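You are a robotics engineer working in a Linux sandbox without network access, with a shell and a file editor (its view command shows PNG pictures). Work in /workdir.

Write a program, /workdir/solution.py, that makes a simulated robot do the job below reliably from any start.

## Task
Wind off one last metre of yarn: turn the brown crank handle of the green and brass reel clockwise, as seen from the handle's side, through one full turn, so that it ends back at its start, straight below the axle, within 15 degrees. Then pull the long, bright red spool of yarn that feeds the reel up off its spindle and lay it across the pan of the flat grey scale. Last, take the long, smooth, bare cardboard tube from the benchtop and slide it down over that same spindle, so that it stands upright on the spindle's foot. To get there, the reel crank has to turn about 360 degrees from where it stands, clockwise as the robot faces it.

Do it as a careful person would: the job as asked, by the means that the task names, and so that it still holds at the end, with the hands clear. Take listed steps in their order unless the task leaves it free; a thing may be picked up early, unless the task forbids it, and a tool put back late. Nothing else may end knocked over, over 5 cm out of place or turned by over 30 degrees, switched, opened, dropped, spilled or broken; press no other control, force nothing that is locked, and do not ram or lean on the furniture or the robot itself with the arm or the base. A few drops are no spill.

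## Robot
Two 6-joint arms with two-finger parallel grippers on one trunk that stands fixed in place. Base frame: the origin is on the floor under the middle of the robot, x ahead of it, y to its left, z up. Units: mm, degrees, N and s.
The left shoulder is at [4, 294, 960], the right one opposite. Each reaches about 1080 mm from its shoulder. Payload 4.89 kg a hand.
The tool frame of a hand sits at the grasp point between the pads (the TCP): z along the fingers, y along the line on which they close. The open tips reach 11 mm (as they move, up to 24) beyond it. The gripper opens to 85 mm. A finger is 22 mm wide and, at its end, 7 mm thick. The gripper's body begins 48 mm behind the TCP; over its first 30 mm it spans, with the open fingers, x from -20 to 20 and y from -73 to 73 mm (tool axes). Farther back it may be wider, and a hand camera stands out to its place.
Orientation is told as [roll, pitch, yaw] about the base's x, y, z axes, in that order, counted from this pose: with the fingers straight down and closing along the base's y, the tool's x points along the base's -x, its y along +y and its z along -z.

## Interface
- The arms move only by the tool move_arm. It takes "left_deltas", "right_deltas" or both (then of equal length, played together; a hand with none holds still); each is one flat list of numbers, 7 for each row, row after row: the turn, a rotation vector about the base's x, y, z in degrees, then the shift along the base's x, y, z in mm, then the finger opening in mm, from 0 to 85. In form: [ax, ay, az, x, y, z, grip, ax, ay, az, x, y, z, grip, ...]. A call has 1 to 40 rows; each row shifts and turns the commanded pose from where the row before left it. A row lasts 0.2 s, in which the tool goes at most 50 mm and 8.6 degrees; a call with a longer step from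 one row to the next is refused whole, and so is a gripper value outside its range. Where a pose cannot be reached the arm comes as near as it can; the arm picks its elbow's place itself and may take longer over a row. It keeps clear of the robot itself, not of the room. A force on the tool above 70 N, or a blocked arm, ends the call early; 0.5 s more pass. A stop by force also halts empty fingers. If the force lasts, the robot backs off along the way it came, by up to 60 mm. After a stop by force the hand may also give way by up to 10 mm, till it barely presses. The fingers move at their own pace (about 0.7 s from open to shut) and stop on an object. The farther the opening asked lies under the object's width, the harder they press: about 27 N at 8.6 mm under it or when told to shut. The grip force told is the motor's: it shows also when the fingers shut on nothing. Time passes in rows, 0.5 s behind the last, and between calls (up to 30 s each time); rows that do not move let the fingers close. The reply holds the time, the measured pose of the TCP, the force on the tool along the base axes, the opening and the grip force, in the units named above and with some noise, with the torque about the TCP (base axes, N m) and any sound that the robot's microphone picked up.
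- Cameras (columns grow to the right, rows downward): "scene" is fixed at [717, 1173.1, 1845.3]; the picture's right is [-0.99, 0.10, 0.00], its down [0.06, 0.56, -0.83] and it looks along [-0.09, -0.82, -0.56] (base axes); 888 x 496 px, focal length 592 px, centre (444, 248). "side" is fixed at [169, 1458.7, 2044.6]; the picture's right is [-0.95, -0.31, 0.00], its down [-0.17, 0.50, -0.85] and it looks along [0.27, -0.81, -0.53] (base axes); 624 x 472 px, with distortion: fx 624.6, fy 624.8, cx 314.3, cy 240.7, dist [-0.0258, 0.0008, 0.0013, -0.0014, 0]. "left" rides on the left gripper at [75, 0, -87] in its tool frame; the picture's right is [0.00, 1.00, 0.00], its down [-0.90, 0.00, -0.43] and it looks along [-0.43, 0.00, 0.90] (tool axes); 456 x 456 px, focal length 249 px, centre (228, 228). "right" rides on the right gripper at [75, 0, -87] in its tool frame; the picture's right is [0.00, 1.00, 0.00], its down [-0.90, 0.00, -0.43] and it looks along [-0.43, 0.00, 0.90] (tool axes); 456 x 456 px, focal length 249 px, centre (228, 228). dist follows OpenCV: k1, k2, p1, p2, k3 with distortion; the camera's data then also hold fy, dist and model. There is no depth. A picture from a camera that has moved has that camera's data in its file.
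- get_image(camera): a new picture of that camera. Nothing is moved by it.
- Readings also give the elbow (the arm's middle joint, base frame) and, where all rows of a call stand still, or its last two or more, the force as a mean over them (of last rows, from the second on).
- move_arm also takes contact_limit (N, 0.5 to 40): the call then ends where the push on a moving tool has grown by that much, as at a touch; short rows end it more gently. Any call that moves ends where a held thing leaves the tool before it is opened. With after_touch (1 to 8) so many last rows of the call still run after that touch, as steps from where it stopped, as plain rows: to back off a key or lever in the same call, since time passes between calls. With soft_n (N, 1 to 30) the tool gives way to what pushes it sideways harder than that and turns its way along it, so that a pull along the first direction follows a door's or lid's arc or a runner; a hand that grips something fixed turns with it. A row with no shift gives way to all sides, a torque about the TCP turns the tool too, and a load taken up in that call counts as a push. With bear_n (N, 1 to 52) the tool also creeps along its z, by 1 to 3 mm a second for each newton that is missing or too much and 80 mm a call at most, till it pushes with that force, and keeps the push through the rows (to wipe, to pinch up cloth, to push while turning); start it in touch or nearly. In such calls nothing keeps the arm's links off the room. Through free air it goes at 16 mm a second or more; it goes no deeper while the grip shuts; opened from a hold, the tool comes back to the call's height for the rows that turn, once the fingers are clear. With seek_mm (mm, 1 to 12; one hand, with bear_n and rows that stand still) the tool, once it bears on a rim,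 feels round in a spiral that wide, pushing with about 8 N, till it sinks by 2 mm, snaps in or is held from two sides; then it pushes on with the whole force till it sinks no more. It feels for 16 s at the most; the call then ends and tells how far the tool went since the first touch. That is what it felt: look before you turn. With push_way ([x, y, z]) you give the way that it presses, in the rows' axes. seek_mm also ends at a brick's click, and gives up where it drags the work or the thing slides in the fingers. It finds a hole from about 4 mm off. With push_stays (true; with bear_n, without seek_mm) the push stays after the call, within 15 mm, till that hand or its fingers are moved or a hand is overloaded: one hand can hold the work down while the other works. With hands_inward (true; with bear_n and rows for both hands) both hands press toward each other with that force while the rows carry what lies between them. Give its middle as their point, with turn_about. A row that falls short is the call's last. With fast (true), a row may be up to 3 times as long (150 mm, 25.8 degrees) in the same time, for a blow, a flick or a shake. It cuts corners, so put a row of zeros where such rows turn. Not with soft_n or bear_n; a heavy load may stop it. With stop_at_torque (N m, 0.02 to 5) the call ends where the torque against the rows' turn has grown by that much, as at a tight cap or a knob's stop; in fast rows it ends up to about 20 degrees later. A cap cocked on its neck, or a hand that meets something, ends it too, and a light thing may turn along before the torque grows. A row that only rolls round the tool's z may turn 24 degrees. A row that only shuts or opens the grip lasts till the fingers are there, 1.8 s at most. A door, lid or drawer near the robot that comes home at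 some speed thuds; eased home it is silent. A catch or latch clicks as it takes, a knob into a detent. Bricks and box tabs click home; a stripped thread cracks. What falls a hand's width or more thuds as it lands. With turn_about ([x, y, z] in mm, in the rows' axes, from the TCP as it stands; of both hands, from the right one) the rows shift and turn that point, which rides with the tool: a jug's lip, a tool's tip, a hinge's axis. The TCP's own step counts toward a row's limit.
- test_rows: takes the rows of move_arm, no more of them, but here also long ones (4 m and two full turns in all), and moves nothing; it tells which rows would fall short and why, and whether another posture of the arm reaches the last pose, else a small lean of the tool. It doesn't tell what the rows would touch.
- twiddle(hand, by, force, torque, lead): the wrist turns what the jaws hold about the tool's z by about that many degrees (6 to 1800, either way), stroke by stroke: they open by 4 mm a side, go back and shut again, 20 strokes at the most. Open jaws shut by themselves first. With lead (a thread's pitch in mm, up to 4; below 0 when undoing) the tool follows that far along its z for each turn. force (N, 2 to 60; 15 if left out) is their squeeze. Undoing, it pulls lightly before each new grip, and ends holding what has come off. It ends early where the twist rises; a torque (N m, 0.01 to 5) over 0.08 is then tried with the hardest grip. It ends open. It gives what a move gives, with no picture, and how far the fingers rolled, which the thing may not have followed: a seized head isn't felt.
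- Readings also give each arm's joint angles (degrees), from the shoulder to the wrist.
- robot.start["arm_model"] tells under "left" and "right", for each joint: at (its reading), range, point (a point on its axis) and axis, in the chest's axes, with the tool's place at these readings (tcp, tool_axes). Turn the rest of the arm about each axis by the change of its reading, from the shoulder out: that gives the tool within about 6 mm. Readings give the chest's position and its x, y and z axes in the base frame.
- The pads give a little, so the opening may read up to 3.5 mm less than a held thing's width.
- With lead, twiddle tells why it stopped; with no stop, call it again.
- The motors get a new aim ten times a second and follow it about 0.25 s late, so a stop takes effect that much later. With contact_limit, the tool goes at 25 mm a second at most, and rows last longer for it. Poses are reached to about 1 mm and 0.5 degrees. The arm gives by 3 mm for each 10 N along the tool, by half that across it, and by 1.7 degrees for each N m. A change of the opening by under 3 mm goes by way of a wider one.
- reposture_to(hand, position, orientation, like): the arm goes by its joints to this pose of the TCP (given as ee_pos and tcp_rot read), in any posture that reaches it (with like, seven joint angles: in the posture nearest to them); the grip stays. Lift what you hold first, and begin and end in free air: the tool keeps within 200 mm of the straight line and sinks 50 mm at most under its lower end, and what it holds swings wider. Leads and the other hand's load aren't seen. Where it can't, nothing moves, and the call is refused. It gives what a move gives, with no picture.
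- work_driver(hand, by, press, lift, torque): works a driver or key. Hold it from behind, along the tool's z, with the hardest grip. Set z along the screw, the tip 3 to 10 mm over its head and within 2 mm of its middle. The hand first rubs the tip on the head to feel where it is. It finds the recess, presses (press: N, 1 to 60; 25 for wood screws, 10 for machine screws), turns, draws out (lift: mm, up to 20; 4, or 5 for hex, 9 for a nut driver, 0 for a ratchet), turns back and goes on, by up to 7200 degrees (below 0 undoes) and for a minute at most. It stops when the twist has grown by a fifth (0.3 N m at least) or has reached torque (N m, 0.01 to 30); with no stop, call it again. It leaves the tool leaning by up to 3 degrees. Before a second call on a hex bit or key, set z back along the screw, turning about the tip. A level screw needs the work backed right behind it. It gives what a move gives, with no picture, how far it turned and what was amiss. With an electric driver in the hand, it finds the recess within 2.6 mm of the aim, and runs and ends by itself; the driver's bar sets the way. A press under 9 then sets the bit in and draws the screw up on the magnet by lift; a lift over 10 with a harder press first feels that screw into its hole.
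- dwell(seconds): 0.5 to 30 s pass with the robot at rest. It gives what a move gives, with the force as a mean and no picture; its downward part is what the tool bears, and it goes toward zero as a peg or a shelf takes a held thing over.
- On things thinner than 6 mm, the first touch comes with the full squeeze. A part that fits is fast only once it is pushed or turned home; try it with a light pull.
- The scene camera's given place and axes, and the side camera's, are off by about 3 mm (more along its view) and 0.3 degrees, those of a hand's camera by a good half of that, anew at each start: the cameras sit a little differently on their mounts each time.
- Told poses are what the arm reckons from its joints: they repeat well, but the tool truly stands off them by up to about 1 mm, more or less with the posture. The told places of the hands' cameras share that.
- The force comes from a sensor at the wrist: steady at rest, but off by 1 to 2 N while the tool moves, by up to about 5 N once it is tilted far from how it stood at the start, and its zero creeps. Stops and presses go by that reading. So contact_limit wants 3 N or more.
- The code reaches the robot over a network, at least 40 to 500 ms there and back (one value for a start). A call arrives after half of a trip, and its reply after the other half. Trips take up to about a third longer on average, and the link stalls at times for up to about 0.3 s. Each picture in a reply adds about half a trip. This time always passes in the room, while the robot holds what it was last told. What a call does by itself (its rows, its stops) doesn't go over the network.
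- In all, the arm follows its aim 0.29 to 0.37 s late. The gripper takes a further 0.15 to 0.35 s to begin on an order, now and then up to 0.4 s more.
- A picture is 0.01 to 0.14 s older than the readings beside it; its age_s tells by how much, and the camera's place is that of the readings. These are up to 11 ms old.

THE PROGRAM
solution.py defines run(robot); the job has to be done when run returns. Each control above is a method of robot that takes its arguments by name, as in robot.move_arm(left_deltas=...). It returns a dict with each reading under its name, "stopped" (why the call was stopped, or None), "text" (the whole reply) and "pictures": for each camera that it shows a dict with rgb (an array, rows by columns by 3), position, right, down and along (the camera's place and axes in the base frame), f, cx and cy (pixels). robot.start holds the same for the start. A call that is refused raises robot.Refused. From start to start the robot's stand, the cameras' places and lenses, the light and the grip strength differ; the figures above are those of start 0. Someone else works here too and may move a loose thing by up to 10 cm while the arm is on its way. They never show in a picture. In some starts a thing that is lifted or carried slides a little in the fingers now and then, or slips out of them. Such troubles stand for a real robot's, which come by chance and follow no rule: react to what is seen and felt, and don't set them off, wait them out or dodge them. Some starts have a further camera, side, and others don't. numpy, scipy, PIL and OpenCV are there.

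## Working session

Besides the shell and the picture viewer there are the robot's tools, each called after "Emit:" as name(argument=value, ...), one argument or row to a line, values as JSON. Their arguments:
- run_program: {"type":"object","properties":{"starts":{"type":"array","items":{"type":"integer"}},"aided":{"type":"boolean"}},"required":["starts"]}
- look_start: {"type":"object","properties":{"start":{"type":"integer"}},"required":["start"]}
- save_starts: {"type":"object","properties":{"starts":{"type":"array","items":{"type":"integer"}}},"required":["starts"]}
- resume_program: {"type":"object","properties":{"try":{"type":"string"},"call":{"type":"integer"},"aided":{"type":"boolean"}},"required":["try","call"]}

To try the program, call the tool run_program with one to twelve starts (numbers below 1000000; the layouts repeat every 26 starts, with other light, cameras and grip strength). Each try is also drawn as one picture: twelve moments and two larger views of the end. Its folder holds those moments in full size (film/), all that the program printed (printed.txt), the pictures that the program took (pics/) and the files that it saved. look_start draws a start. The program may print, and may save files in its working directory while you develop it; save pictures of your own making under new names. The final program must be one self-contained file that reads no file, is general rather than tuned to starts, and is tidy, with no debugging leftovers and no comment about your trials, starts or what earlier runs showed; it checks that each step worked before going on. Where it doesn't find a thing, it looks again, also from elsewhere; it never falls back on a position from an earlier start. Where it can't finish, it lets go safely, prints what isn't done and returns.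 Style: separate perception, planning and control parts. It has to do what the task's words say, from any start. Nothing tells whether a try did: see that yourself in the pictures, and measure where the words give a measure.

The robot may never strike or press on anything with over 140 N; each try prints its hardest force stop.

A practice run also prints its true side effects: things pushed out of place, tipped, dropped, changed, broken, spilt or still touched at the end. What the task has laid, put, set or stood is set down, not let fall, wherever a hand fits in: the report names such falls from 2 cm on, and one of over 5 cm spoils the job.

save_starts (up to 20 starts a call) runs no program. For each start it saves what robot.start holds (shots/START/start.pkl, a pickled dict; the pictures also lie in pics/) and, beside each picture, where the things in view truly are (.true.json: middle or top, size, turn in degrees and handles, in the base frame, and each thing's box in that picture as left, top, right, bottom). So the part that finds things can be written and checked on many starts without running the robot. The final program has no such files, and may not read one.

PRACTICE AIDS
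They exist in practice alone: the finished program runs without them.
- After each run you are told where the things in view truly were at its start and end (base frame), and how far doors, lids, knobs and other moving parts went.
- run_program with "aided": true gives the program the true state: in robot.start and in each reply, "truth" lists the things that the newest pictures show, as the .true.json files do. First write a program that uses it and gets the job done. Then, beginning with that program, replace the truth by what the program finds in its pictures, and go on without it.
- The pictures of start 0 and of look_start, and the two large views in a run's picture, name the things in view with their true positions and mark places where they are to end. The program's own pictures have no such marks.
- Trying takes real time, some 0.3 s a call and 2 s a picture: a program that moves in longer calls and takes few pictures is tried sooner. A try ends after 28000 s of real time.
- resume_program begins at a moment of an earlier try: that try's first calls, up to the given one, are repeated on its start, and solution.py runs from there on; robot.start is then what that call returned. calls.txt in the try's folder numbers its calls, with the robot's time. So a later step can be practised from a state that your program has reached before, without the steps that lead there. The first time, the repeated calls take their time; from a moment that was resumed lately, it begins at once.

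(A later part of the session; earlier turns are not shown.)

```bash
cd /workdir/dev; cat perc.py
```

```text
"""Winds one turn on the wrap reel, lays the red spool on the scale and stands the bare tube on the spindle.

Lengths are in mm, angles in degrees and forces in N. Places are in the robot's base frame.
"""
from collections import namedtuple
from copy import copy

import cv2
import numpy as np
from scipy.spatial.transform import Rotation

# ----------------------------------------------------------------------------------------------
# Geometry and the sizes of things
# ----------------------------------------------------------------------------------------------

AHEAD, LEFT, UP = np.eye(3)

Pose = namedtuple("Pose", "point axes")
Rod = namedtuple("Rod", "centre axis")  # the axis points from the wide end to the narrow one
Fit = namedtuple("Fit", "place score quality seen")

# Profiles are lists of (place along the axis, radius). The spool is yarn on a tube like the bare one.
ROD_HALF = 140.0
SPOOL_RADIUS = 25.3
TUBE_PROFILE = [(-ROD_HALF, 15), (ROD_HALF, 12.5)]
YARN_PROFILE = [(-112, 15), (-98, 20.5), (-88, 23), (-73, 24.8), (39, 24.8), (59, 22.7), (78, 19.7), (104.5, 13.5)]
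HANDLE_PROFILE = [(-22.5, 8.5), (-2, 11), (42, 6.5)]
SPINDLE_PROFILE = [(3, 8.5), (102, 7.5)]

# The reel's parts are told from the top of the spindle's foot, with x along the axle and away from the handle.
FOOT_HEIGHT = 28.0
SPINDLE_HEIGHT = 113.0
CRANK_RADIUS = 68.0
HANDLE_FROM_FOOT = np.array([-207.0, -330.0, 139.0])
STAND_LINES = [([-111, 10, 4], [-111, 80, 4]), ([-111, 58, 15], [-111, 35, 72]), ([-111, 31, 92], [-111, 15, 182])]
BOARD = np.array([[-150.0, -500.0], [150.0, 70.0]])
REEL_BOXES = np.array([[[-125, -500, -6], [150, -170, 370]], [[-232, -345, 125], [-150, -315, 220]],
                       [[90, -102, -6], [110, -82, 370]], [[-12, -102, 348], [110, -50, 370]]], float)

SCALE_HALF = np.array([110.0, 85.0])
SCALE_HEIGHT = 18.0
PAN_HALF = np.array([73.0, 70.0])
PAN_FROM_MIDDLE = 18.0
BUTTON_FROM_MIDDLE = np.array([-86.0, -55.0, 0.0])


def finger_reach(gap):
    """How far the fingertips reach beyond the TCP."""
    return 25.0 - 0.0018 * gap ** 2


def length(vectors):
    return np.linalg.norm(vectors, axis=-1)


def unit(vectors):
    return vectors / np.maximum(length(vectors), 1e-9)[..., None]


def dot(a, b):
    return (a * b).sum(-1, keepdims=True)


def level(vector):
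    """The horizontal part of a vector."""
    return vector * [1.0, 1.0, 0.0]


def turn(axis, degrees):
    return Rotation.from_rotvec(np.asarray(axis) * degrees, degrees=True).as_matrix()


def bearing(vector):
    return np.degrees(np.arctan2(vector[1], vector[0]))


def direction(degrees):
    return turn(UP, degrees) @ AHEAD


def angle_between(a, b):
    return np.degrees(np.arccos(np.clip(unit(a) @ unit(b), -1.0, 1.0)))


def tool_axes(roll, pitch, yaw):
    return Rotation.from_euler("xyz", [roll, pitch, yaw], degrees=True).as_matrix() @ np.diag([-1.0, 1.0, -1.0])


# ----------------------------------------------------------------------------------------------
# Perception
# ----------------------------------------------------------------------------------------------


def ramp(values, zero, one):
    return np.clip((values - zero) / (one - zero), 0.0, 1.0)


def tones(rgb):
    """Redness, blueness and lightness of each pixel, as logarithms."""
    logs = np.log(cv2.GaussianBlur(np.asarray(rgb, np.float32), (0, 0), 0.7) + 6.0)
    return np.dstack([logs[..., 0] - logs[..., 1], logs[..., 2] - logs[..., 1], logs[..., 1]])


def like_yarn(colour):
    return ramp(colour[..., 0], 0.12, 0.35)


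def like_card(colour):
    pale = colour[..., 1] - colour[..., 0]
    return ramp(pale, 0.0, 0.1) * ramp(pale, 0.42, 0.3) * ramp(colour[..., 2], -0.2, 0.15)


def like_shaded_card(colour):
    pale = colour[..., 1] - colour[..., 0]
    return ramp(pale, -0.2, -0.05) * ramp(pale, 0.45, 0.3) * ramp(colour[..., 2], -1.6, -1.0)


def like_grey(colour):
    return ramp(colour[..., 1] - colour[..., 0], 0.15, 0.32) * ramp(colour[..., 2], -0.1, 0.25)


def like_green(colour):
    return ramp(colour[..., 0], -0.1, -0.22) * ramp(colour[..., 2], 0.3, 0.0)


def like_rosewood(colour):
    return ramp(colour[..., 0] + colour[..., 1], 0.0, 0.1) * ramp(colour[..., 0], -0.22, -0.12)


def like_brown(colour):
    return ramp(colour[..., 0], -0.15, 0.05) * ramp(colour[..., 2], 0.3, -0.2)


class View:
    """One picture of a hand camera, with colours counted from that of the bench's wood."""

    def __init__(self, picture, hand, gap, wood=None):
        self.origin = np.array(picture["position"], float)
        self.axes = np.array([picture["right"], picture["down"], picture["along"]], float)
        self.focal = float(picture["f"])
        self.middle = np.array([picture["cx"], picture["cy"]], float) - 0.5
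        colour = tones(picture["rgb"])
        self.layers = np.dstack([colour, np.ones(colour.shape[:2], np.float32)])
        for part in gripper_parts(gap):
            self.hide(hand.point + part @ hand.axes.T)
        self.wood = self.commonest_below() if wood is None else wood
        self.layers[..., :3] -= self.wood

    def project(self, points):
        local = (points - self.origin) @ self.axes.T
        pixels = self.middle + self.focal * local[..., :2] / np.maximum(local[..., 2:], 1.0)
        return np.clip(pixels, -1e4, 1e4).astype(np.float32)

    def rays(self, pixels):
        flat = (np.asarray(pixels, float) - self.middle) / self.focal
        return unit(np.concatenate([flat, np.ones_like(flat[..., :1])], -1) @ self.axes)

    def hide(self, corners):
        """Marks what lies behind a convex body as not seen."""
        mask = np.ones(self.layers.shape[:2], np.float32)
        cv2.fillConvexPoly(mask, cv2.convexHull(np.round(self.project(corners)).astype(np.int32)), 0.0)
        self.layers[..., 3] *= mask

    def commonest_below(self):
        rows, columns = np.indices(self.layers.shape[:2])
        downward = self.rays(np.dstack([columns, rows]))[..., 2] < -0.6
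        return np.median(self.layers[downward & (self.layers[..., 3] > 0)][:, :3], axis=0)

    def sample(self, points):
        """The colours at these places, and whether each place is in sight."""
        pixels = self.project(points.reshape(len(points), -1, 3))
        values = cv2.remap(self.layers, pixels, None, cv2.INTER_LINEAR).reshape(points.shape[:-1] + (4,))
        return values[..., :3], values[..., 3] > 0.99


def gripper_parts(gap):
    """Convex bodies in the tool frame that cover the palm and the two fingers."""
    half, tip = gap / 2, finger_reach(gap)
    parts = [[(x, y, z) for x in (-22, 22) for y in (-45, 45) for z in (-70, -56)]]
    for side in (-1, 1):
        parts.append([(x, side * y, z) for x in (-12, 12) for y in (half - 1, half + 11) for z in (tip - 40, tip + 1)])
        parts.append([(x, side * y, z) for x in (-20, 20)
                      for y, z in ((half - 1, tip - 44), (half + 24, tip - 42), (half + 42, -62), (9, -62))])
    return [np.array(part, float) for part in parts]


class Shape:
    """A body of revolution, with its colour and the quality of match that is enough to take it as seen.

    The outline is told in runs of four points with their outward normals. Distinct tells how far it counts
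    against a match if the surroundings have the same colour.
    """

    def __init__(self, profile, likeness, enough, distinct=0.0, runs=8, free_ends=True):
        self.stations, self.radii = np.array(profile, float).T
        self.likeness, self.enough, self.distinct, self.free_ends = likeness, enough, distinct, free_ends
        self.along = np.linspace(self.stations[0], self.stations[-1], 4 * runs + 2)[1:-1, None]
        self.girth = np.interp(self.along, self.stations, self.radii)
        self.size = self.radii.max()
        self.half = np.array([np.ptp(self.stations) / 2, self.girth.mean()])
        self.press = np.eye(3)

    def squashed(self, across, width):
        """The same shape, pressed to this width."""
        pressed = copy(self)
        pressed.press = np.eye(3) + (min(width / (2 * self.size), 1.0) - 1.0) * np.outer(across, across)
        return pressed

    def outline(self, eye, centres, axes):
        centres, axes = centres[:, None], axes[:, None]
        eye = (eye - centres) @ np.linalg.inv(self.press)
        offset = eye - dot(eye, axes) * axes
        near = unit(offset)
        side = np.cross(axes, near)
        sine = np.minimum(self.girth / length(offset)[..., None], 0.9)
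        spine = self.along * axes + self.girth * sine * near
        points = [spine + way * self.girth * np.sqrt(1 - sine ** 2) * side for way in (1, -1)]
        normals = [np.broadcast_to(way * side, spine.shape) for way in (1, -1)]
        arc = np.radians(np.linspace(25, 155, 8))[:, None]
        for end, outward in ((0, -axes), (-1, axes)):
            middle = self.stations[end] * axes
            sight = unit(eye - middle)
            facing = dot(sight, outward)
            half = np.where((facing > 0) & self.free_ends, -1.0, 1.0)
            points.append(middle + self.radii[end] * (np.cos(arc) * side + np.sin(arc) * half * near))
            normals.append(unit(-half * facing * np.cos(arc) * side + np.sin(arc) * unit(outward - facing * sight)))
        return centres + np.concatenate(points, 1) @ self.press, np.concatenate(normals, 1)


class Plate:
    """A level rectangle that is matched like a Shape; its axis runs along its long side."""

    def __init__(self, half, likeness, enough, distinct):
        self.half, self.likeness, self.enough, self.distinct, self.size = half, likeness, enough, distinct, 20.0
        spread = np.linspace(-0.78, 0.78, 16)[:, None]
        normals = np.array([[1.0, 0.0], [-1.0, 0.0], [0.0, 1.0], [0.0, -1.0]])
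        self.points = np.concatenate([(normal + spread * normal[::-1]) * half for normal in normals])
        self.normals = np.repeat(normals, len(spread), 0)

    def outline(self, eye, centres, axes):
        frames = np.stack([axes, np.cross(UP, axes)], 1)
        return centres[:, None] + self.points @ frames, self.normals @ frames


YARN = Shape(YARN_PROFILE, like_yarn, 0.56, distinct=0.9, free_ends=False)
LIT_CARD = Shape(TUBE_PROFILE, like_card, 0.54, distinct=0.5)
SHADED_CARD = Shape(TUBE_PROFILE, like_shaded_card, 0.48)
HANDLE = Shape(HANDLE_PROFILE, like_rosewood, 0.48, distinct=0.5, runs=4)
SPINDLE = Shape(SPINDLE_PROFILE, like_brown, 0.62, runs=4)
SCALE = Plate(SCALE_HALF, like_grey, 0.55, distinct=0.7)


def match(views, shape, centres, axes, slack=0.0):
    """How well the pictures show the shape at each pose: score, quality of the seen outline, share seen.

    Along short lines across the outline, a step of colour counts the more the nearer it is to the outline,
    and the more the inside has the shape's colour. Slack lengthens the lines.
    """
    total, weight = 0.0, 0.0
    for view in views:
        points, normals = shape.outline(view.origin, centres, axes)
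        spacing = np.maximum(2.4 * length(points - view.origin) / view.focal, slack * shape.size)[..., None]
        depth = np.full_like(spacing, 0.75 * shape.size)
        offsets = np.stack([-depth, -1.5 * spacing, -0.5 * spacing, 0.5 * spacing, 1.5 * spacing, depth], 1)
        colour, seen = view.sample(points[:, None] + offsets * normals[:, None])
        colour = colour.reshape(len(centres), 6, -1, 4, 3).mean(3)
        seen = seen[:, 2:4].reshape(len(centres), 2, -1, 4).all((1, 3))
        steps = length(np.diff(colour[:, 1:5], axis=1) * [3.0, 3.0, 1.0])
        edge = (steps / (steps + 0.25) * [[0.55], [1.0], [0.55]]).max(1)
        likeness = shape.likeness(colour[:, 0]) * (1.0 - shape.distinct * shape.likeness(colour[:, 5]))
        total = total + (edge * (0.2 + 0.8 * likeness) * seen).mean(1)
        weight = weight + seen.mean(1)
    return total - 0.3 * weight, total / np.maximum(weight, 1e-6), weight


def refine(views, shape, rod, shifts, leans=()):
    """Fits a shape near a pose by a cross-entropy search along the given shifts and leans of its axis."""
    moves = np.array([np.r_[shift, 0, 0, 0] for shift in shifts] + [np.r_[0, 0, 0, lean] for lean in leans])
    random = np.random.default_rng(0)
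    mean, spread = np.zeros(len(moves)), np.eye(len(moves))

    def poses(amounts):
        return rod.centre + amounts @ moves[:, :3], unit(rod.axis + amounts @ moves[:, 3:])

    for slack in (0.5, 0.4, 0.3, 0.2, 0.15, 0.1, 0.05, 0.0, 0.0, 0.0):
        amounts = random.multivariate_normal(mean, spread, 200)
        score = match(views, shape, *poses(amounts), slack)[0] - 0.002 * length(amounts) ** 2
        elite = amounts[np.argsort(score)[-20:]]
        mean = elite.mean(0)
        spread = np.cov(elite.T) + 0.2 * spread + (0.06 + 0.6 * slack) ** 2 * np.eye(len(moves))
    centres, axes = poses(mean[None])
    return Fit(Rod(centres[0], axes[0]), *(float(value[0]) for value in match(views, shape, centres, axes)))


def best_of(views, shape, centres, axes, penalty=0.0):
    """The one of many poses at which the pictures show the shape best."""
    centres, axes = np.broadcast_arrays(centres, axes)
    centres, axes = centres.reshape(-1, 3), axes.reshape(-1, 3)
    best = np.argmax(match(views, shape, centres, axes, 0.25)[0] - np.ravel(penalty))
    return Rod(centres[best], axes[best])


def trusted(shape, fits, seen):
    """The place of the best of these fits that is convincing, or None."""
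    good = [fit for fit in fits if fit.quality >= shape.enough and fit.seen >= seen]
    return max(good, key=lambda fit: fit.score).place if good else None


def around(centre, reach):
    """A cube of places."""
    return centre + np.moveaxis(np.indices((9, 9, 9)) - 4, 0, -1) * reach / 4


def find_among(views, shape, centres, axis, leans=()):
    """Finds a shape at or near one of these places."""
    fit = refine(views, shape, best_of(views, shape, centres, axis), np.eye(3) * 0.4 * shape.size, leans)
    return trusted(shape, [fit], 0.6 * len(views))


def find_standing_spool(views):
    """Tries the spool at all depths behind each large red patch."""
    fits = []
    for view in views:
        red = (like_yarn(view.layers) * view.layers[..., 3] > 0.6).astype(np.uint8)
        _, _, boxes, middles = cv2.connectedComponentsWithStats(cv2.morphologyEx(red, cv2.MORPH_OPEN, np.ones((3, 3))))
        for patch in 1 + np.argsort(-boxes[1:, cv2.CC_STAT_AREA])[:3]:
            centres = view.origin + np.arange(250, 1300, 8)[:, None] * view.rays(middles[patch])
            rod = best_of(views, YARN, centres + np.arange(-60, 61, 20)[:, None, None] * UP, UP)
            fits.append(refine(views, YARN, rod, np.eye(3) * 12))
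    return trusted(YARN, fits, 0.65 * len(views))


def find_reel_heading(views, foot):
    """The way that the reel's axle points, from where its green stand shows around the spindle."""
    half = np.concatenate([np.linspace(start, end, 5) for start, end in STAND_LINES])
    stand = np.concatenate([half, half * [1, -1, 1]]) + HANDLE_FROM_FOOT * LEFT
    headings = np.arange(-60.0, 60.0, 0.5)
    points = foot + np.array([stand @ turn(UP, heading).T for heading in headings])
    votes = [like_green(colour) * seen for colour, seen in (view.sample(points) for view in views)]
    share = np.convolve(np.max(np.mean(votes, 2), 0), np.ones(3) / 3, "same")
    return headings[np.argmax(share)] if share.max() > 0.3 else None


def patches_from_above(view, shape, height):
    """The two places on a level plane where a patch of the shape's colour, length and width shows best."""
    cell = 4.0
    ahead, left = np.meshgrid(np.arange(150, 1250, cell), np.arange(-750, 950, cell), indexing="ij")
    grid = np.dstack([ahead, left, np.full_like(ahead, height)])
    colour, seen = view.sample(grid)
    plan = ((shape.likeness(colour) - 0.4) * seen).astype(np.float32)
    offsets = np.moveaxis(np.indices((81, 81)) - 40, 0, -1) * cell
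    bearings = np.arange(0.0, 180.0, 5.0)
    answers = []
    for degrees in bearings:
        outside = (np.abs(offsets @ turn(UP, degrees)[:2, :2]) - shape.half).max(-1)
        core, rim = outside <= 0, (outside > 3) & (outside < 18)
        answers.append(cv2.filter2D(plan, -1, (core / core.sum() - rim / rim.sum()).astype(np.float32)))
    answer, which = np.max(answers, 0), np.argmax(answers, 0)
    for _ in range(2):
        peak = np.unravel_index(np.argmax(answer), answer.shape)
        yield Rod(grid[peak], direction(bearings[which[peak]]))
        answer[length(grid - grid[peak]) < 60] = -1.0


def find_lying(views, shape, height, doubt=10.0):
    """Finds a rod that lies at this height, give or take the doubt."""
    fits = []
    for view in views:
        for centre, axis in patches_from_above(view, shape, height):
            across = np.cross(UP, axis)
            shifts = [8 * axis, 4 * across, doubt * unit(view.origin - centre)]
            fits += [refine(views, shape, Rod(centre, way * axis), shifts, [0.04 * across]) for way in (1, -1)]
    return trusted(shape, fits, 0.55 * len(views))


def find_pan(views, top, before=None):
    """Finds the middle of the scale's pan; the axis points away from the end with the tare button."""
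    fits = [refine(views, SCALE, rod, [8 * AHEAD, 8 * LEFT], [0.05 * np.cross(UP, rod.axis)])
            for view in views for rod in patches_from_above(view, SCALE, top)]
    body = trusted(SCALE, fits, 0.35 * len(views))
    if body is None:
        return None
    if before is not None and abs(before.axis @ body.axis) > 0.7:
        axis = body.axis * np.sign(before.axis @ body.axis)
    else:
        axis = max((body.axis, -body.axis), key=lambda way: button_darkness(views, body.centre, way))
    return Rod(body.centre + PAN_FROM_MIDDLE * axis, axis)


def button_darkness(views, middle, axis):
    """How dark the spot is where the tare button would be if the scale pointed this way."""
    spots = BUTTON_FROM_MIDDLE + np.array([[x, y, 0] for x in range(-8, 9, 2) for y in range(-8, 9, 2)])
    samples = [view.sample((middle + spots @ turn(UP, bearing(axis)).T)[None]) for view in views]
    light = np.concatenate([colour[seen][:, 2] for colour, seen in samples])
    return -np.percentile(light, 20) if len(light) > 20 else 0.0


def find_held(views, shape, hand, rod):
    """Finds a rod between the fingers; it may have slid along itself or swung about their line of closing."""
    across = hand.axes[:, 1]
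    normal = np.cross(rod.axis, across)
    ahead = (rod.centre - hand.point) @ rod.axis
    slide, swing, sink = (part[..., None] for part in np.meshgrid(
        np.arange(-105, 106, 7), np.radians(np.arange(-36, 37, 3)), (-7, 0, 7), indexing="ij"))
    axes = np.cos(swing) * rod.axis + np.sin(swing) * normal
    centres = rod.centre - ahead * rod.axis + (ahead + slide) * axes + sink * normal
    rod = best_of(views, shape, centres, axes, 0.0003 * abs(slide) + 0.05 * abs(swing))
    fit = refine(views, shape, rod, [5 * rod.axis, 4 * normal, 1.5 * across], [0.04 * normal, 0.012 * across])
    return trusted(shape, [fit], 1.0)


def without_spool(view, spool, shape=YARN):
    """The view, with what lies behind the spool marked as not seen."""
    parts = [part.outline(view.origin, spool.centre[None], spool.axis[None]) for part in (shape, SHADED_CARD)]
    view.hide(np.concatenate([(points + 3 * normals)[0] for points, normals in parts]))
    return view
```

```bash
cd /workdir/dev; cat plan.py; cat ctrl.py; cat footer.py; cat build.sh
```

```text
# ----------------------------------------------------------------------------------------------
# Planning
# ----------------------------------------------------------------------------------------------

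# How a rod looks and is gripped: the opening on the way to it, the gaps that show a hold, and so on.
Thing = namedtuple("Thing", "name lying raised radius opening gaps soft wide_end_first")
SPOOL = Thing("spool", YARN, YARN, SPOOL_RADIUS, 70.0, (21.0, 48.0), True, False)
TUBE = Thing("tube", LIT_CARD, SHADED_CARD, 13.75, 44.0, (20.0, 32.0), False, True)

OPEN = 85.0
LEAN = 30.0
STANDING_HEADINGS = (-30, -45, -15, -60)
SURVEYS = [{"left": Pose(np.array([x, y + 185.0, z]), tool_axes(0, pitch, yaw)),
            "right": Pose(np.array([x, y - 185.0, z]), tool_axes(0, pitch, yaw))}
           for x, y, z, pitch, yaw in ((380, -15, 1330, -35, 0), (330, 120, 1380, -40, -15), (330, -150, 1380, -40, 15))]
REST = {"left": Pose(np.array([400.0, 320.0, 1300.0]), tool_axes(0, -20, 0)),
        "right": Pose(np.array([400.0, -450.0, 1320.0]), tool_axes(0, -30, 20))}

CAMERA_IN_HAND = np.array([75.0, 0.0, -87.0])
CLEAR_SIGHT_IN_HAND = unit(np.array([-0.14, 0.0, 1.0]))
HAND_BALLS = np.array([[0, 30, 0, 18], [0, -30, 0, 18], [0, 48, -55, 26], [0, -48, -55, 26], [0, 0, -100, 45],
                       [75, 0, -87, 30], [0, 0, -170, 48], [0, 0, -245, 75]], float)


def shifted(pose, shift):
    return Pose(pose.point + shift, pose.axes)


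def backed(pose, distance):
    """The pose drawn back along the fingers."""
    return shifted(pose, -distance * pose.axes[:, 2])


def heading_of(pose):
    return bearing(np.cross(pose.axes[:, 1], UP))


def step_between(start, goal):
    """The turn, as a rotation vector, and the shift that lead from one pose to another."""
    return Rotation.from_matrix(goal.axes @ start.axes.T).as_rotvec(degrees=True), goal.point - start.point


def alike(a, b, shift, degrees):
    twist, offset = step_between(a, b)
    return length(offset) < shift and length(twist) < degrees


def in_hand(rod, hand):
    return Rod((rod.centre - hand.point) @ hand.axes, rod.axis @ hand.axes)


def in_room(hold, hand):
    return Rod(hand.point + hand.axes @ hold.centre, hand.axes @ hold.axis)


def lower_end(rod):
    return rod.centre - ROD_HALF * rod.axis * np.sign(rod.axis[2])


def fingertip_depth(gap, lean):
    """How far the lowest corner of a finger is under the TCP."""
    return finger_reach(gap) * np.cos(np.radians(lean)) + 11.0 * np.sin(np.radians(lean))


def slanted_hold(depth, lean=LEAN, along=12.0):
    """A rod in the tool frame. The fingers meet it at a slant, so that one grip serves lying and standing."""
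    axis = turn(LEFT, -lean) @ -AHEAD
    return Rod(along * axis + depth * np.cross(LEFT, axis), axis)


def hand_for(rod, hold, heading=None):
    """The pose that brings a held rod onto this line, the hand above it. An upright line needs a heading."""
    closing = direction((bearing(rod.axis) if heading is None else heading) + 90)
    axis = -hold.axis * np.sign(hold.axis[0])
    axes = Rotation.align_vectors([rod.axis, closing], [axis, LEFT], weights=[100, 1])[0].as_matrix()
    return Pose(rod.centre - axes @ hold.centre, axes)


def viewpoints(target):
    """Poses from which a hand camera sees a place past the fingers, the nearest first."""
    for pitch, yaw, distance in ((-10, 0, 340), (-25, -35, 420), (-25, 0, 560), (-30, 35, 520), (-45, -20, 680)):
        axes = tool_axes(0, pitch, yaw)
        yield Pose(target - axes @ (distance * CLEAR_SIGHT_IN_HAND + CAMERA_IN_HAND), axes)


Grasp = namedtuple("Grasp", "way lean along")


def lying_grasps(thing, rod):
    """The ways to grip a lying rod, the best first."""
    def cost(grasp):
        wrong_end = thing.wide_end_first and grasp.way < 0
        return (100 * wrong_end + angle_between(grasp.way * rod.axis, direction(-70)) / 10
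                + LEAN - grasp.lean + abs(grasp.along - 12) / 3)

    return sorted((Grasp(way, lean, along) for way in (1, -1) for lean in (LEAN, 12.0) for along in (12, -25, 45)),
                  key=cost)


def grasp_pose(thing, rod, grasp):
    """The pose in which the shut fingertips just clear what the rod lies on."""
    hold = slanted_hold(fingertip_depth(28.0, grasp.lean) + 1.0 - thing.radius, grasp.lean, grasp.along)
    return hand_for(Rod(rod.centre, grasp.way * rod.axis), hold)


def laying_poses(pan, hold):
    """Poses that lay a held spool over the pan; first along a diagonal of the scale, where least of it juts out."""
    axes = [direction(bearing(pan.axis) + degrees) for degrees in (-43, 43, -137, 137, -90, 0, 90, 180)]
    axes[:4] = sorted(axes[:4], key=lambda axis: angle_between(axis, direction(-65)))
    return [hand_for(Rod(pan.centre + SPOOL_RADIUS * UP, axis), hold) for axis in axes]


def high_over(pose):
    """An easy pose well above a low one, with the fingers straight down."""
    return Pose(pose.point + [-60.0, 0.0, 170.0], tool_axes(0, 0, heading_of(pose)))


def lies_on_pan(spool, pan):
    offset = (spool.centre - pan.centre) @ turn(UP, bearing(pan.axis))
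    return np.all(np.abs(offset[:2]) < PAN_HALF - 30) and abs(offset[2] - SPOOL_RADIUS) < 14


class Reel:
    """Where the reel stands, told by the top of its spindle's foot and by the heading of its axle."""

    def __init__(self, foot, heading):
        self.foot, self.heading = foot, heading
        self.loaded = True

    @property
    def axes(self):
        return turn(UP, self.heading)

    @property
    def axle(self):
        return direction(self.heading)

    @property
    def bench(self):
        return self.foot[2] - FOOT_HEIGHT

    def place(self, offset):
        return self.foot + self.axes @ offset

    def pose(self, point, offset, pitch, yaw):
        return Pose(point + self.axes @ offset, tool_axes(0, pitch, self.heading + yaw))

    def on_spindle(self):
        return Rod(self.foot + ROD_HALF * UP, UP)

    def standing_poses(self, hold):
        """Poses in which a held rod stands on the spindle's foot."""
        return [hand_for(self.on_spindle(), hold, self.heading + heading) for heading in STANDING_HEADINGS]

    def is_threaded(self, rod):
        """Whether the spindle reaches into a rod."""
        offset = lower_end(rod) - self.foot
        return offset[2] < SPINDLE_HEIGHT - 10 and length(level(offset)) < 15 and abs(rod.axis[2]) > 0.95

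    def off_board(self, point):
        """The level offset of a place from the nearest place on the reel's board."""
        local = ((point - self.foot) @ self.axes)[:2]
        return self.axes[:, :2] @ (local - np.clip(local, *BOARD))

    def handle_at(self, lowest, angle):
        """Where the handle is once it has gone clockwise by this angle from its lowest place."""
        return lowest + CRANK_RADIUS * (UP - turn(self.axle, angle) @ UP)

    def crank_angle(self, lowest, handle, about):
        _, left, up = (handle - lowest - CRANK_RADIUS * UP) @ self.axes
        return about + (np.degrees(np.arctan2(left, -up)) - about + 180) % 360 - 180

    def crank_strokes(self, lowest, angle):
        """Arcs from this angle to a full turn, each with its last angle. The hand rolls along with the handle."""
        count = int(np.ceil(abs(360 - angle) / 92))
        sweep = (360 - angle) / count
        parts = np.linspace(0, sweep, 2 + int(abs(sweep) / 6.2))
        for start in angle + sweep * np.arange(count):
            yield [Pose(self.handle_at(lowest, start + part), turn(self.axle, part - sweep / 2)
                        @ tool_axes(0, -50, self.heading)) for part in parts], start + sweep

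    def handle_viewpoints(self, handle):
        """Pairs of poses from which the right hand sees the handle."""
        pairs = [(([-70, 0, 120], -30, 0), ([-70, 90, 70], -30, -40)),
                 (([-130, 30, 130], -35, -10), ([-90, -90, 80], -30, 35))]
        return [[self.pose(handle, *view) for view in pair] for pair in pairs]

    def watch_poses(self):
        """Poses from which the right hand sees the spindle, the scale and what the left hand holds."""
        views = [([-270, -250, 372], -40, 40), ([-290, -210, 290], -48, 35), ([-350, -300, 420], -42, 45)]
        return [self.pose(self.foot, *view) for view in views]

    def room_left(self, hand, hold=None):
        """How far the hand, and a rod in it, stay from the reel."""
        balls = HAND_BALLS
        if hold is not None:
            spine = hold.centre + np.linspace(10 - ROD_HALF, ROD_HALF - 10, 14)[:, None] * hold.axis
            balls = np.vstack([balls, np.c_[spine, np.full(len(spine), 15.0)]])
        points = (hand.point + balls[:, :3] @ hand.axes.T - self.foot) @ self.axes
        width, height = (SPOOL_RADIUS, 2 * ROD_HALF) if self.loaded else (9.0, SPINDLE_HEIGHT)
        boxes = np.concatenate([REEL_BOXES, [[[-width, -width, 0], [width, width, height]]]])[:, :, None]
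        return (length(points - np.clip(points, boxes[:, 0], boxes[:, 1])) - balls[:, 3]).min()

    def is_clear(self, poses, hold=None):
        """Whether a way keeps off the reel; it may begin close by if it comes no closer."""
        least = min(8.0, self.room_left(poses[0], hold) - 2.0)
        for start, goal in zip(poses, poses[1:]):
            twist, shift = step_between(start, goal)
            for share in np.linspace(0, 1, 2 + int(length(shift) / 15 + length(twist) / 5)):
                if self.room_left(Pose(start.point + share * shift, turn(twist, share) @ start.axes), hold) < least:
                    return False
        return True

    def ways(self, start, goal, hold=None):
        """The ways from pose to pose that keep off the reel: straight, or by a place higher up and more in front."""
        def aside(pose, height, front):
            beyond = max(0.0, (pose.point - self.foot) @ self.axle + front)
            return shifted(pose, max(0.0, self.bench + height - pose.point[2]) * UP - beyond * self.axle)

        options = [[goal]]
        for height, front in ((260, 0), (320, 150), (320, 340), (460, 340)):
            first, last = aside(start, height, front), aside(goal, height, front)
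            halfway = Pose((first.point + last.point) / 2, tool_axes(0, -15, (heading_of(start) + heading_of(goal)) / 2))
            options += [[last, goal], [halfway, goal], [aside(start, height, -np.inf), first, halfway, last, goal]]
        return (way for way in options if self.is_clear([start] + way, hold))


# ----------------------------------------------------------------------------------------------
# Control
# ----------------------------------------------------------------------------------------------


class Failure(Exception):
    """A step can't be finished."""


class Slipped(Exception):
    """The held thing has left the fingers."""


class Arm:
    """One arm, with the pose that it was last told and the thing that it holds."""

    def __init__(self, robot, side):
        self.robot, self.side, self.reading = robot, side, robot.start
        self.aim, self.opening = self.pose, OPEN
        self.thing = self.hold = self.wood = None

    @property
    def pose(self):
        return Pose(np.array(self.reading[self.side + "_ee_pos"], float),
                    tool_axes(*self.reading[self.side + "_tcp_rot"]))

    @property
    def gap(self):
        return float(self.reading[self.side + "_finger_gap"])

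    @property
    def rod(self):
        return in_room(self.hold, self.pose)

    def look(self):
        picture = self.robot.get_image(camera=self.side)["pictures"][self.side]
        view = View(picture, self.pose, self.gap, self.wood)
        self.wood = view.wood
        return view

    def rows(self, way, stride, swing):
        rows = []
        for start, goal in zip([self.aim] + way, way):
            twist, shift = step_between(start, goal)
            count = int(np.ceil(max(1.0, length(shift) / stride, length(twist) / swing)))
            rows += [np.r_[twist / count, shift / count, self.opening]] * count
        return rows

    def deltas(self, rows):
        return {self.side + "_deltas": np.concatenate(rows).tolist()}

    def reaches(self, way):
        return "fall short" not in self.robot.test_rows(**self.deltas(self.rows(way, 400.0, 90.0)))["text"]

    def push(self, way, opening=None, stride=45.0, **options):
        """Moves along a way, also under load. Tells whether it got through."""
        self.opening = self.opening if opening is None else opening
        rows = self.rows(way, stride, 8.0)
        for first in range(0, len(rows), 40):
            self.reading = self.robot.move_arm(**self.deltas(rows[first:first + 40]), **options)
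            if self.reading["stopped"]:
                break
        through = not self.reading["stopped"] and alike(self.pose, way[-1], 25.0, 6.0)
        self.aim = way[-1] if through else self.pose
        if self.thing and (self.gap < self.thing.gaps[0] or "left the tool" in (self.reading["stopped"] or "")):
            raise Slipped
        return through

    def glide(self, way, opening=None, **options):
        """Moves along a way in free air. Tells whether it arrived."""
        arrived = self.push(way, opening, **options) and alike(self.pose, way[-1], 6.0, 2.5)
        self.aim = self.pose
        return arrived

    def touch_down(self, goal, beyond, limit):
        """Sinks to a pose and gently on until something bears. Tells how far above the pose that was."""
        near = shifted(goal, 12 * UP)
        if self.pose.point[2] < near.point[2] or self.push([near], stride=8.0, contact_limit=limit + 3):
            self.push([shifted(goal, -beyond * UP)], stride=2.2, contact_limit=limit)
        return self.pose.point[2] - goal.point[2]

    def grip(self, thing, rod, opening=0.0):
        """Shuts the fingers on a rod. Tells whether they hold it."""
        self.push([self.aim], opening)
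        if thing.gaps[0] < self.gap < thing.gaps[1]:
            self.thing, self.hold = thing, in_hand(rod, self.pose)
        return self.thing is not None

    def release(self, opening):
        self.thing = self.hold = None
        self.push([self.aim], opening)


class Job:
    """The steps of the job. Each looks before it acts and checks what came of it."""

    def __init__(self, robot):
        self.left, self.right = Arm(robot, "left"), Arm(robot, "right")
        self.reel = self.pan = None
        self.last_seen = {}

    # Getting about and looking

    def travel(self, arm, goal, opening=None, then=()):
        """Takes a clear way to a pose, if the poses that are to follow are in reach too. Tells whether it arrived."""
        if alike(arm.pose, goal, 1.5, 0.7) and opening in (None, arm.opening):
            return not then or arm.reaches(list(then))
        for way in self.reel.ways(arm.aim, goal, arm.hold):
            if arm.reaches(way + list(then)):
                return arm.glide(way, opening)
        return False

    def rest(self, arm):
        return self.travel(arm, REST[arm.side], OPEN)

    def views_of_watcher(self):
< truncated lines 346-419 >
...le(self, about, places):
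        for poses in self.reel.handle_viewpoints(about):
            views = [self.right.look() for pose in poses if self.travel(self.right, pose, OPEN)]
            handle = len(views) == 2 and find_among(views, HANDLE, places, self.reel.axle)
            if handle:
                return handle.centre
        raise Failure("the crank's handle was not found")

    def crank(self, lowest, angle):
        """Works the crank on toward a full turn, stroke by stroke. Tells the angle up to which that went well."""
        arm = self.right
        for number, (arc, end) in enumerate(self.reel.crank_strokes(lowest, angle)):
            if number == 0:
                if not self.travel(arm, backed(arc[0], 80), 45.0, then=arc):
                    raise Failure("the crank's handle is out of reach")
                ready = arm.push(arc[:1], stride=10.0, contact_limit=12)
            else:
                ready = arm.push(arc[:1])
            turned = ready and arm.push(arc[:1], 16.0) and arm.gap > 18.5 and arm.push(arc[1:]) and arm.gap > 18.5
            arm.release(40.0)
            if not turned:
                break
            angle = end
        arm.glide([backed(arm.aim, 80)])
        return angle

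    def turn_crank(self):
        reel = self.reel
        guess = reel.place(HANDLE_FROM_FOOT)
        lowest = self.see_handle(guess, around(guess, 28))
        reel.heading = (bearing(lowest - reel.foot) - bearing(HANDLE_FROM_FOOT) + 180) % 360 - 180
        angle = 0.0
        for _ in range(4):
            angle = self.crank(lowest, angle)
            places = np.array([reel.handle_at(lowest, angle + more) for more in range(-45, 121, 3)])
            angle = reel.crank_angle(lowest, self.see_handle(reel.handle_at(lowest, angle), places), angle)
            if abs(angle - 360) < 7:
                return
        raise Failure(f"the crank stands at {angle:.0f} degrees")

    # Picking up

    def hover_to_grasp(self, thing, rod, spent):
        """Goes above the best grasp that is free, in reach and not yet spent, and gives it."""
        for grasp in lying_grasps(thing, rod):
            pose = grasp_pose(thing, rod, grasp)
            if grasp not in spent and self.reel.room_left(pose) > 0 and self.travel(
                    self.left, shifted(pose, 70 * UP), thing.opening, then=[pose]):
                return grasp
        raise Failure(f"the {thing.name} lies where the hand can't grip it")

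    def roll_off_board(self, rod):
        """With a fingertip that has landed on the board's edge, draws a rod that lies against it into the open."""
        arm, offset = self.left, self.reel.off_board(rod.centre)
        if 0 < length(offset) < 45:
            across = np.cross(UP, rod.axis)
            above = shifted(arm.aim, 1.5 * UP)
            arm.push([above, shifted(above, 35 * across * np.sign(across @ offset))], stride=3.0, contact_limit=10)
        return 0 < length(offset) < 45

    def pick_up(self, thing):
        """Finds a rod wherever it lies and lifts it. It looks once more just before it grips."""
        arm, rod, spent = self.left, None, []
        for _ in range(10):
            rod = rod or self.search_lying(thing)
            self.last_seen[thing.name] = rod.centre
            grasp = self.hover_to_grasp(thing, rod, spent)
            planned = grasp_pose(thing, rod, grasp)
            rod = find_lying([arm.look()], thing.lying, rod.centre[2], doubt=0.5)
            pose = rod and grasp_pose(thing, rod, grasp)
            if not rod or not alike(pose, planned, 20.0, 8.0):
                continue
            arm.glide([shifted(pose, 45 * UP)])
            sinking = fingertip_depth(28.0, grasp.lean) + 1.0 - fingertip_depth(thing.opening, grasp.lean)
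            if arm.touch_down(shifted(pose, -sinking * UP), 15.0, 4) < 13:
                arm.push([shifted(arm.aim, sinking * UP)])
                if arm.grip(thing, rod._replace(centre=rod.centre + (arm.pose.point - pose.point)[2] * UP)):
                    arm.glide([shifted(arm.aim, 110 * UP)], stride=25.0)
                    return
                arm.release(thing.opening)
            elif not self.roll_off_board(rod):
                spent.append(grasp)
            arm.glide([shifted(arm.aim, 70 * UP)])
            rod = None
        raise Failure(f"the {thing.name} could not be gripped")

    def draw_back(self):
        """Opens the left hand and takes it away from whatever is between the fingers."""
        arm = self.left
        arm.release(60.0)
        upright = arm.pose.axes[2, 2] > -0.7
        arm.glide([backed(arm.aim, 110) if upright else shifted(arm.aim, 70 * UP)], stride=25.0)

    def recover(self, thing):
        """After a slip, finds out whether the rod has come down on the spindle; if not it lies near."""
        self.last_seen[thing.name] = self.left.pose.point
        by_spindle = length(level(self.left.pose.point - self.reel.foot)) < 60
        self.draw_back()
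        self.reel.loaded = self.reel.loaded or by_spindle
        if by_spindle:
            self.reel.loaded = self.see_on_spindle(thing, 1) is not None

    # The spool

    def pull_spool(self):
        """Draws the spool off the spindle; the grip is light at first, since a hard one pinches it on."""
        arm, reel = self.left, self.reel
        spool = self.see_on_spindle(SPOOL, 3)
        if spool is None:
            raise Failure("the spool was not found on the spindle")
        reel.foot = spool.centre - ROD_HALF * UP
        pose = hand_for(reel.on_spindle(), slanted_hold(3.0), heading_of(arm.pose))
        if not (arm.glide([backed(pose, 60)]) and arm.push([pose], stride=10.0, contact_limit=10)
                and arm.grip(SPOOL, reel.on_spindle(), 35.0)):
            return self.draw_back()
        pulled = (arm.push([shifted(pose, 60 * UP)], stride=8.0)
                  and arm.push([shifted(pose, (SPINDLE_HEIGHT + 40) * UP)], 29.0, stride=15.0))
        for _ in range(3 if pulled else 0):
            self.measure_hold()
            clearance = lower_end(arm.rod)[2] - reel.foot[2] - SPINDLE_HEIGHT
            if clearance > 20:
                arm.push([arm.aim], 0.0)
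                reel.loaded = False
                return None
            arm.push([shifted(arm.aim, (40 - clearance) * UP)], stride=10.0)
        return self.put_down()

    def hover_over_pan(self, spent):
        """Goes above the best pose for laying that is in reach and not yet spent, and gives it with its number."""
        arm = self.left
        for number, pose in enumerate(laying_poses(self.pan, arm.hold)):
            hover = shifted(pose, 60 * UP)
            first = hover if alike(arm.pose, hover, 150.0, 30.0) else high_over(pose)
            if number not in spent and self.travel(arm, first, then=[hover, pose]) and self.travel(arm, hover):
                return number, pose
        raise Failure("the scale is out of reach")

    def lay_spool(self):
        """Carries the spool to the scale, looks how both are now, and sets it down."""
        arm, spent = self.left, []
        for _ in range(6):
            _, planned = self.hover_over_pan(spent)
            own, watched = self.measure_hold()
            self.pan = self.pan_in(own) or self.pan_in(watched) or self.search_pan()
            number, pose = self.hover_over_pan(spent)
            if not alike(pose, planned, 25.0, 10.0):
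                continue
            arm.glide([shifted(pose, 30 * UP)])
            height = arm.touch_down(pose, 13.0, 4)
            if -11 < height < 9:
                self.last_seen[SPOOL.name] = arm.rod.centre
                self.draw_back()
                return
            if height > 0:
                spent.append(number)
            arm.glide([shifted(pose, 60 * UP)])
        raise Failure("the spool could not be set down on the pan")

    def spool_is_on_pan(self):
        height = self.reel.bench + SCALE_HEIGHT + SPOOL_RADIUS
        for pose in list(viewpoints(self.pan.centre))[:3]:
            view = self.travel(self.left, pose, OPEN) and self.left.look()
            spool = view and find_lying([view], SPOOL.lying, height)
            pan = spool and self.pan_in(view, spool)
            if pan:
                self.pan, self.last_seen[SPOOL.name] = pan, spool.centre
                return lies_on_pan(spool, pan)
        return False

    def weigh_spool(self, on_spindle=True):
        self.pan = self.pan or self.search_pan()
        for _ in range(6):
            try:
                if on_spindle and self.reel.loaded:
                    self.pull_spool()
                else:
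                    self.pick_up(SPOOL)
                if self.left.thing is None:
                    continue
                self.lay_spool()
                if self.spool_is_on_pan():
                    return
            except Slipped:
                self.recover(SPOOL)
        raise Failure("the spool does not lie on the pan")

    # The tube

    def hover_over_spindle(self, clearance):
        """Brings the held rod upright above the spindle's tip, and gives the pose in which it would stand."""
        for pose in self.reel.standing_poses(self.left.hold):
            if self.travel(self.left, shifted(pose, (SPINDLE_HEIGHT + clearance) * UP), then=[pose]):
                return pose
        raise Failure("the spindle is out of reach")

    def slide_tube_on(self):
        """Lowers the tube over the spindle, and lets go once both cameras show it down on the foot."""
        arm, reel = self.left, self.reel
        for _ in range(5):
            self.hover_over_spindle(55.0)
            self.measure_hold()
            self.hover_over_spindle(25.0)
            for _ in range(4):
                arm.touch_down(hand_for(reel.on_spindle(), arm.hold, heading_of(arm.pose)), 15.0, 6)
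                self.measure_hold()
                if not reel.is_threaded(arm.rod):
                    break
                if lower_end(arm.rod)[2] - reel.foot[2] < 9:
                    reel.loaded = True
                    return self.draw_back()
                arm.push([shifted(arm.aim, -level(lower_end(arm.rod) - reel.foot))], stride=2.0)
            lift = reel.foot[2] + SPINDLE_HEIGHT + 40 - lower_end(arm.rod)[2]
            arm.glide([shifted(arm.aim, max(lift, 10.0) * UP)], stride=12.0)
        raise Failure("the tube does not go down over the spindle")

    def mount_tube(self):
        reel = self.reel
        for _ in range(5):
            try:
                self.pick_up(TUBE)
                self.slide_tube_on()
            except Slipped:
                self.recover(TUBE)
            tube = reel.loaded and self.see_on_spindle(TUBE, 3)
            if tube and reel.is_threaded(tube) and lower_end(tube)[2] - reel.foot[2] < 10:
                return
            if tube:
                raise Failure("the tube stands, but not on the spindle's foot")
            reel.loaded = False
        raise Failure("the tube does not stand on the spindle")

    # The end

    def recheck_spool(self):
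        if not self.spool_is_on_pan():
            self.weigh_spool(on_spindle=False)

    def put_down(self):
        """Sets the held rod down: on the spindle if it is on it, else on the bench in front of the reel."""
        arm, reel = self.left, self.reel
        if reel.is_threaded(arm.rod):
            pose = shifted(arm.aim, (reel.foot - lower_end(arm.rod))[2] * UP)
        else:
            spot = reel.place([-265.0, -110.0, arm.thing.radius - FOOT_HEIGHT])
            pose = hand_for(Rod(spot, direction(reel.heading - 90)), arm.hold)
            self.rest(self.right)
            if not self.travel(arm, shifted(pose, 100 * UP)):
                pose = shifted(arm.aim, (reel.bench - arm.aim.point[2]) * UP)
        arm.touch_down(pose, 20.0, 15 if reel.is_threaded(arm.rod) else 5)
        self.draw_back()

    def clear_hands(self):
        try:
            if self.left.thing:
                self.put_down()
        except Slipped:
            self.draw_back()
        if self.reel:
            self.rest(self.right)
            self.rest(self.left)


def run(robot):
    job = Job(robot)
    steps = [("find the reel", job.survey),
             ("turn the crank through a full turn", job.turn_crank),
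             ("lay the spool across the scale's pan", job.weigh_spool),
             ("stand the tube on the spindle", job.mount_tube),
             ("see that the spool still lies on the pan", job.recheck_spool)]
    try:
        while steps:
            steps[0][1]()
            steps.pop(0)
    except (Failure, robot.Refused) as reason:
        print(f"Stopped, because {reason}. Not done: {'; '.join(name for name, _ in steps)}.")
    job.clear_hands()


# ---- dev logging
import traceback
_LOG=[];_T=[None]
def _r(x):
    if isinstance(x,(Pose,)): return f"P{np.round(x.point).astype(int).tolist()}{np.round(Rotation.from_matrix(x.axes@np.diag([-1.,1,-1])).as_euler('xyz',degrees=True)).astype(int).tolist()}"
    if isinstance(x,Rod): return f"Rod{np.round(x.centre,1).tolist()}{np.round(x.axis,3).tolist()}"
    if isinstance(x,np.ndarray): return str(np.round(x,1).tolist())
    if isinstance(x,(float,np.floating)): return f'{x:.1f}'
    return str(x)[:60]
def _log(*a): _LOG.append(' '.join(_r(x) if not isinstance(x,str) else x for x in a))
_tr=trusted
def trusted(shape,fits,seen):
    import sys
    p=_tr(shape,fits,seen);_log('   fit',sys._getframe(1).f_code.co_name,p,' '.join(f'{f.quality:.2f}/{f.seen:.2f}' for f in sorted(fits,key=lambda f:-f.score)[:4]));return p
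_push=Arm.push
def _p(self,way,opening=None,stride=45.,**o):
    import sys
    f=sys._getframe(1);names=[]
    while f.f_code.co_name not in('run','_run') and len(names)<3: names.append(f.f_code.co_name);f=f.f_back
    try: return _push(self,way,opening,stride,**o)
    finally:
        r=self.reading;s=self.side
        _log(f"{r['clock']:.0f}",s[0],'<'.join(names),len(way),way[-1],'d',self.pose.point-way[-1].point,'F',np.array(r[s+'_ft_force']),'gap',self.gap,(r['stopped'] or '')[:70],*[x[:80] for x in r['text'].split('\n') if 'sound' in x or 'thud' in x])
Arm.push=_p
_reach=Arm.reaches
def _re(self,way):
    ok=_reach(self,way)
    if not ok: _log('   unreachable',self.side,*way)
    return ok
Arm.reaches=_re
class _Proxy:
    def __init__(s,r): s.r=r;s.start=r.start;s.Refused=r.Refused;s.move_arm=r.move_arm;s.test_rows=r.test_rows;s.n=0
    def get_image(s,**k):
        r=s.r.get_image(**k)
        _log('   pic',k['camera'],*[f"{t['name'][-4:]}{t['centre']}y{t['yaw']}t{t.get('tilt')}" for t in r.get('truth',[]) if t['name'] in('threaded madder yarn cop','empty paper tube','yarn scale')]);return r
_run=run
def run(robot):
    try: _run(_Proxy(robot))
    finally: open('out.txt','w').write('\n'.join(_LOG))
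#!/bin/bash
cd /workdir/dev; cat perc.py plan.py ctrl.py > core.py; cat core.py "$@" > ../solution.py; python3 -c "import sys; sys.path.insert(0,'..'); import solution; print('ok')"; rm -rf ../__pycache__
```

```bash
cd /workdir/dev; sed -n 85,200p ctrl.py
```

```text
        """Shuts the fingers on a rod. Tells whether they hold it."""
        self.push([self.aim], opening)
        if thing.gaps[0] < self.gap < thing.gaps[1]:
            self.thing, self.hold = thing, in_hand(rod, self.pose)
        return self.thing is not None

    def release(self, opening):
        self.thing = self.hold = None
        self.push([self.aim], opening)


class Job:
    """The steps of the job. Each looks before it acts and checks what came of it."""

    def __init__(self, robot):
        self.left, self.right = Arm(robot, "left"), Arm(robot, "right")
        self.reel = self.pan = None
        self.last_seen = {}

    # Getting about and looking

    def travel(self, arm, goal, opening=None, then=()):
        """Takes a clear way to a pose, if the poses that are to follow are in reach too. Tells whether it arrived."""
        if alike(arm.pose, goal, 1.5, 0.7) and opening in (None, arm.opening):
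            return not then or arm.reaches(list(then))
        for way in self.reel.ways(arm.aim, goal, arm.hold):
            if arm.reaches(way + list(then)):
                return arm.glide(way, opening)
        return False

    def rest(self, arm):
        return self.travel(arm, REST[arm.side], OPEN)

    def views_of_watcher(self):
        """Views of the right hand's camera from one place after another."""
        return (self.right.look() for pose in self.reel.watch_poses() if self.travel(self.right, pose, OPEN))

    def search(self, name, find, near):
        """Looks for a thing from several sides near a place, and then all along the bench."""
        self.rest(self.right)
        poses = [] if near is None else list(viewpoints(near))
        for left in (350, 50, 600, -250):
            poses += list(viewpoints(np.array([self.reel.foot[0] - 120, left, self.reel.bench])))[2::2]
        for pose in poses:
            found = self.travel(self.left, pose) and find(self.left.look())
            if found:
                return found
        raise Failure(f"the {name} was not found")

    def search_lying(self, thing):
        height = self.reel.bench + thing.radius + 6
        near = self.last_seen.get(thing.name)
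        return self.search(thing.name, lambda view: find_lying([view], thing.lying, height),
                           None if near is None else level(near) + height * UP)

    def pan_in(self, view, spool=None):
        """Finds the pan in a view, with the spool in the hand or at the given place."""
        if self.left.thing is SPOOL:
            view = without_spool(view, self.left.rod, self.held_shape())
        elif spool:
            view = without_spool(view, spool)
        return find_pan([view], self.reel.bench + SCALE_HEIGHT, self.pan)

    def search_pan(self):
        return self.search("scale", self.pan_in, self.pan and self.pan.centre)

    def held_shape(self):
        arm = self.left
        return arm.thing.raised.squashed(arm.pose.axes[:, 1], arm.gap) if arm.thing.soft else arm.thing.raised

    def measure_hold(self):
        """Sees with both cameras how the rod sits in the left hand now, and gives their views."""
        arm = self.left
        for watched in self.views_of_watcher():
            views = [arm.look(), watched]
            rod = find_held(views, self.held_shape(), arm.pose, arm.rod)
            if rod:
                arm.hold = in_hand(rod, arm.pose)
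                return views
        raise Failure(f"the {arm.thing.name} can't be seen in the hand")

    def see_on_spindle(self, thing, tries):
        """Looks with both hands for a rod that stands on the spindle."""
        poses = [backed(pose, 110) for pose in self.reel.standing_poses(slanted_hold(3.0))]
        for _, watched in zip(range(tries), self.views_of_watcher()):
            if any(self.travel(self.left, pose, OPEN) for pose in poses):
                rod = find_among([self.left.look(), watched], thing.raised, around(self.reel.on_spindle().centre, 20),
                                 UP, [0.02 * AHEAD, 0.02 * LEFT])
                if rod:
                    return rod
        return None

    def survey(self):
        for poses in SURVEYS:
            views = [arm.look() for arm in (self.left, self.right) if arm.glide([poses[arm.side]])]
            spool = len(views) == 2 and find_standing_spool(views)
            heading = find_reel_heading(views, lower_end(spool)) if spool else None
            if heading is not None:
                self.reel = Reel(lower_end(spool), heading)
                self.pan = self.pan_in(views[0])
                tube = find_lying(views, TUBE.lying, self.reel.bench + TUBE.radius)
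                self.last_seen[TUBE.name] = tube and tube.centre
                return
        raise Failure("the reel with its spool was not found")

    # The crank

    def see_handle(self, about, places):
        for poses in self.reel.handle_viewpoints(about):
            views = [self.right.look() for pose in poses if self.travel(self.right, pose, OPEN)]
            handle = len(views) == 2 and find_among(views, HANDLE, places, self.reel.axle)
            if handle:
                return handle.centre
        raise Failure("the crank's handle was not found")

    def crank(self, lowest, angle):
```

```bash
cd /workdir; ls runs/010_start0 runs/010_start0/film; cat runs/010_start0/printed.txt; cat dev/show.py
```

```text
runs/010_start0:
calls.txt
film
film.png
out.txt
pics
printed.txt
solution.py

runs/010_start0/film:
00_0s.png
01_14s.png
02_26s.png
03_47s.png
04_60s.png
05_73s.png
06_86s.png
07_97s.png
08_109s.png
09_132s.png
10_151s.png
11_160s.png
import sys
from common import *
run=sys.argv[1];sel=sys.argv[2] if len(sys.argv)>2 else 'all';sc=float(sys.argv[3]) if len(sys.argv)>3 else 1
cols=int(sys.argv[4]) if len(sys.argv)>4 else 4
d=glob.glob(f'/workdir/runs/{run}*')[0]
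fs=[f for f in sorted(glob.glob(d+'/pics/*.png')) if '/000_' not in f]
if sel!='all':
    ks=[int(x) for x in sel.split(',')];fs=[f for f in fs if int(f.split('/')[-1].split('_')[0]) in ks]
ims=[]
for f in fs:
    i=loadpic(f)['rgb']
    if 'left' in f.split('/')[-1] or 'right' in f.split('/')[-1]: i=i[::-1,::-1]
    i=cv2.resize(i,None,fx=sc,fy=sc,interpolation=cv2.INTER_CUBIC if sc>=1 else cv2.INTER_AREA).copy()
    cv2.putText(i,f.split('/')[-1][:-4],(5,16),0,.55,(255,255,0),1);ims.append(i)
save('/workdir/dev/a.png',grid(ims,cols))
```

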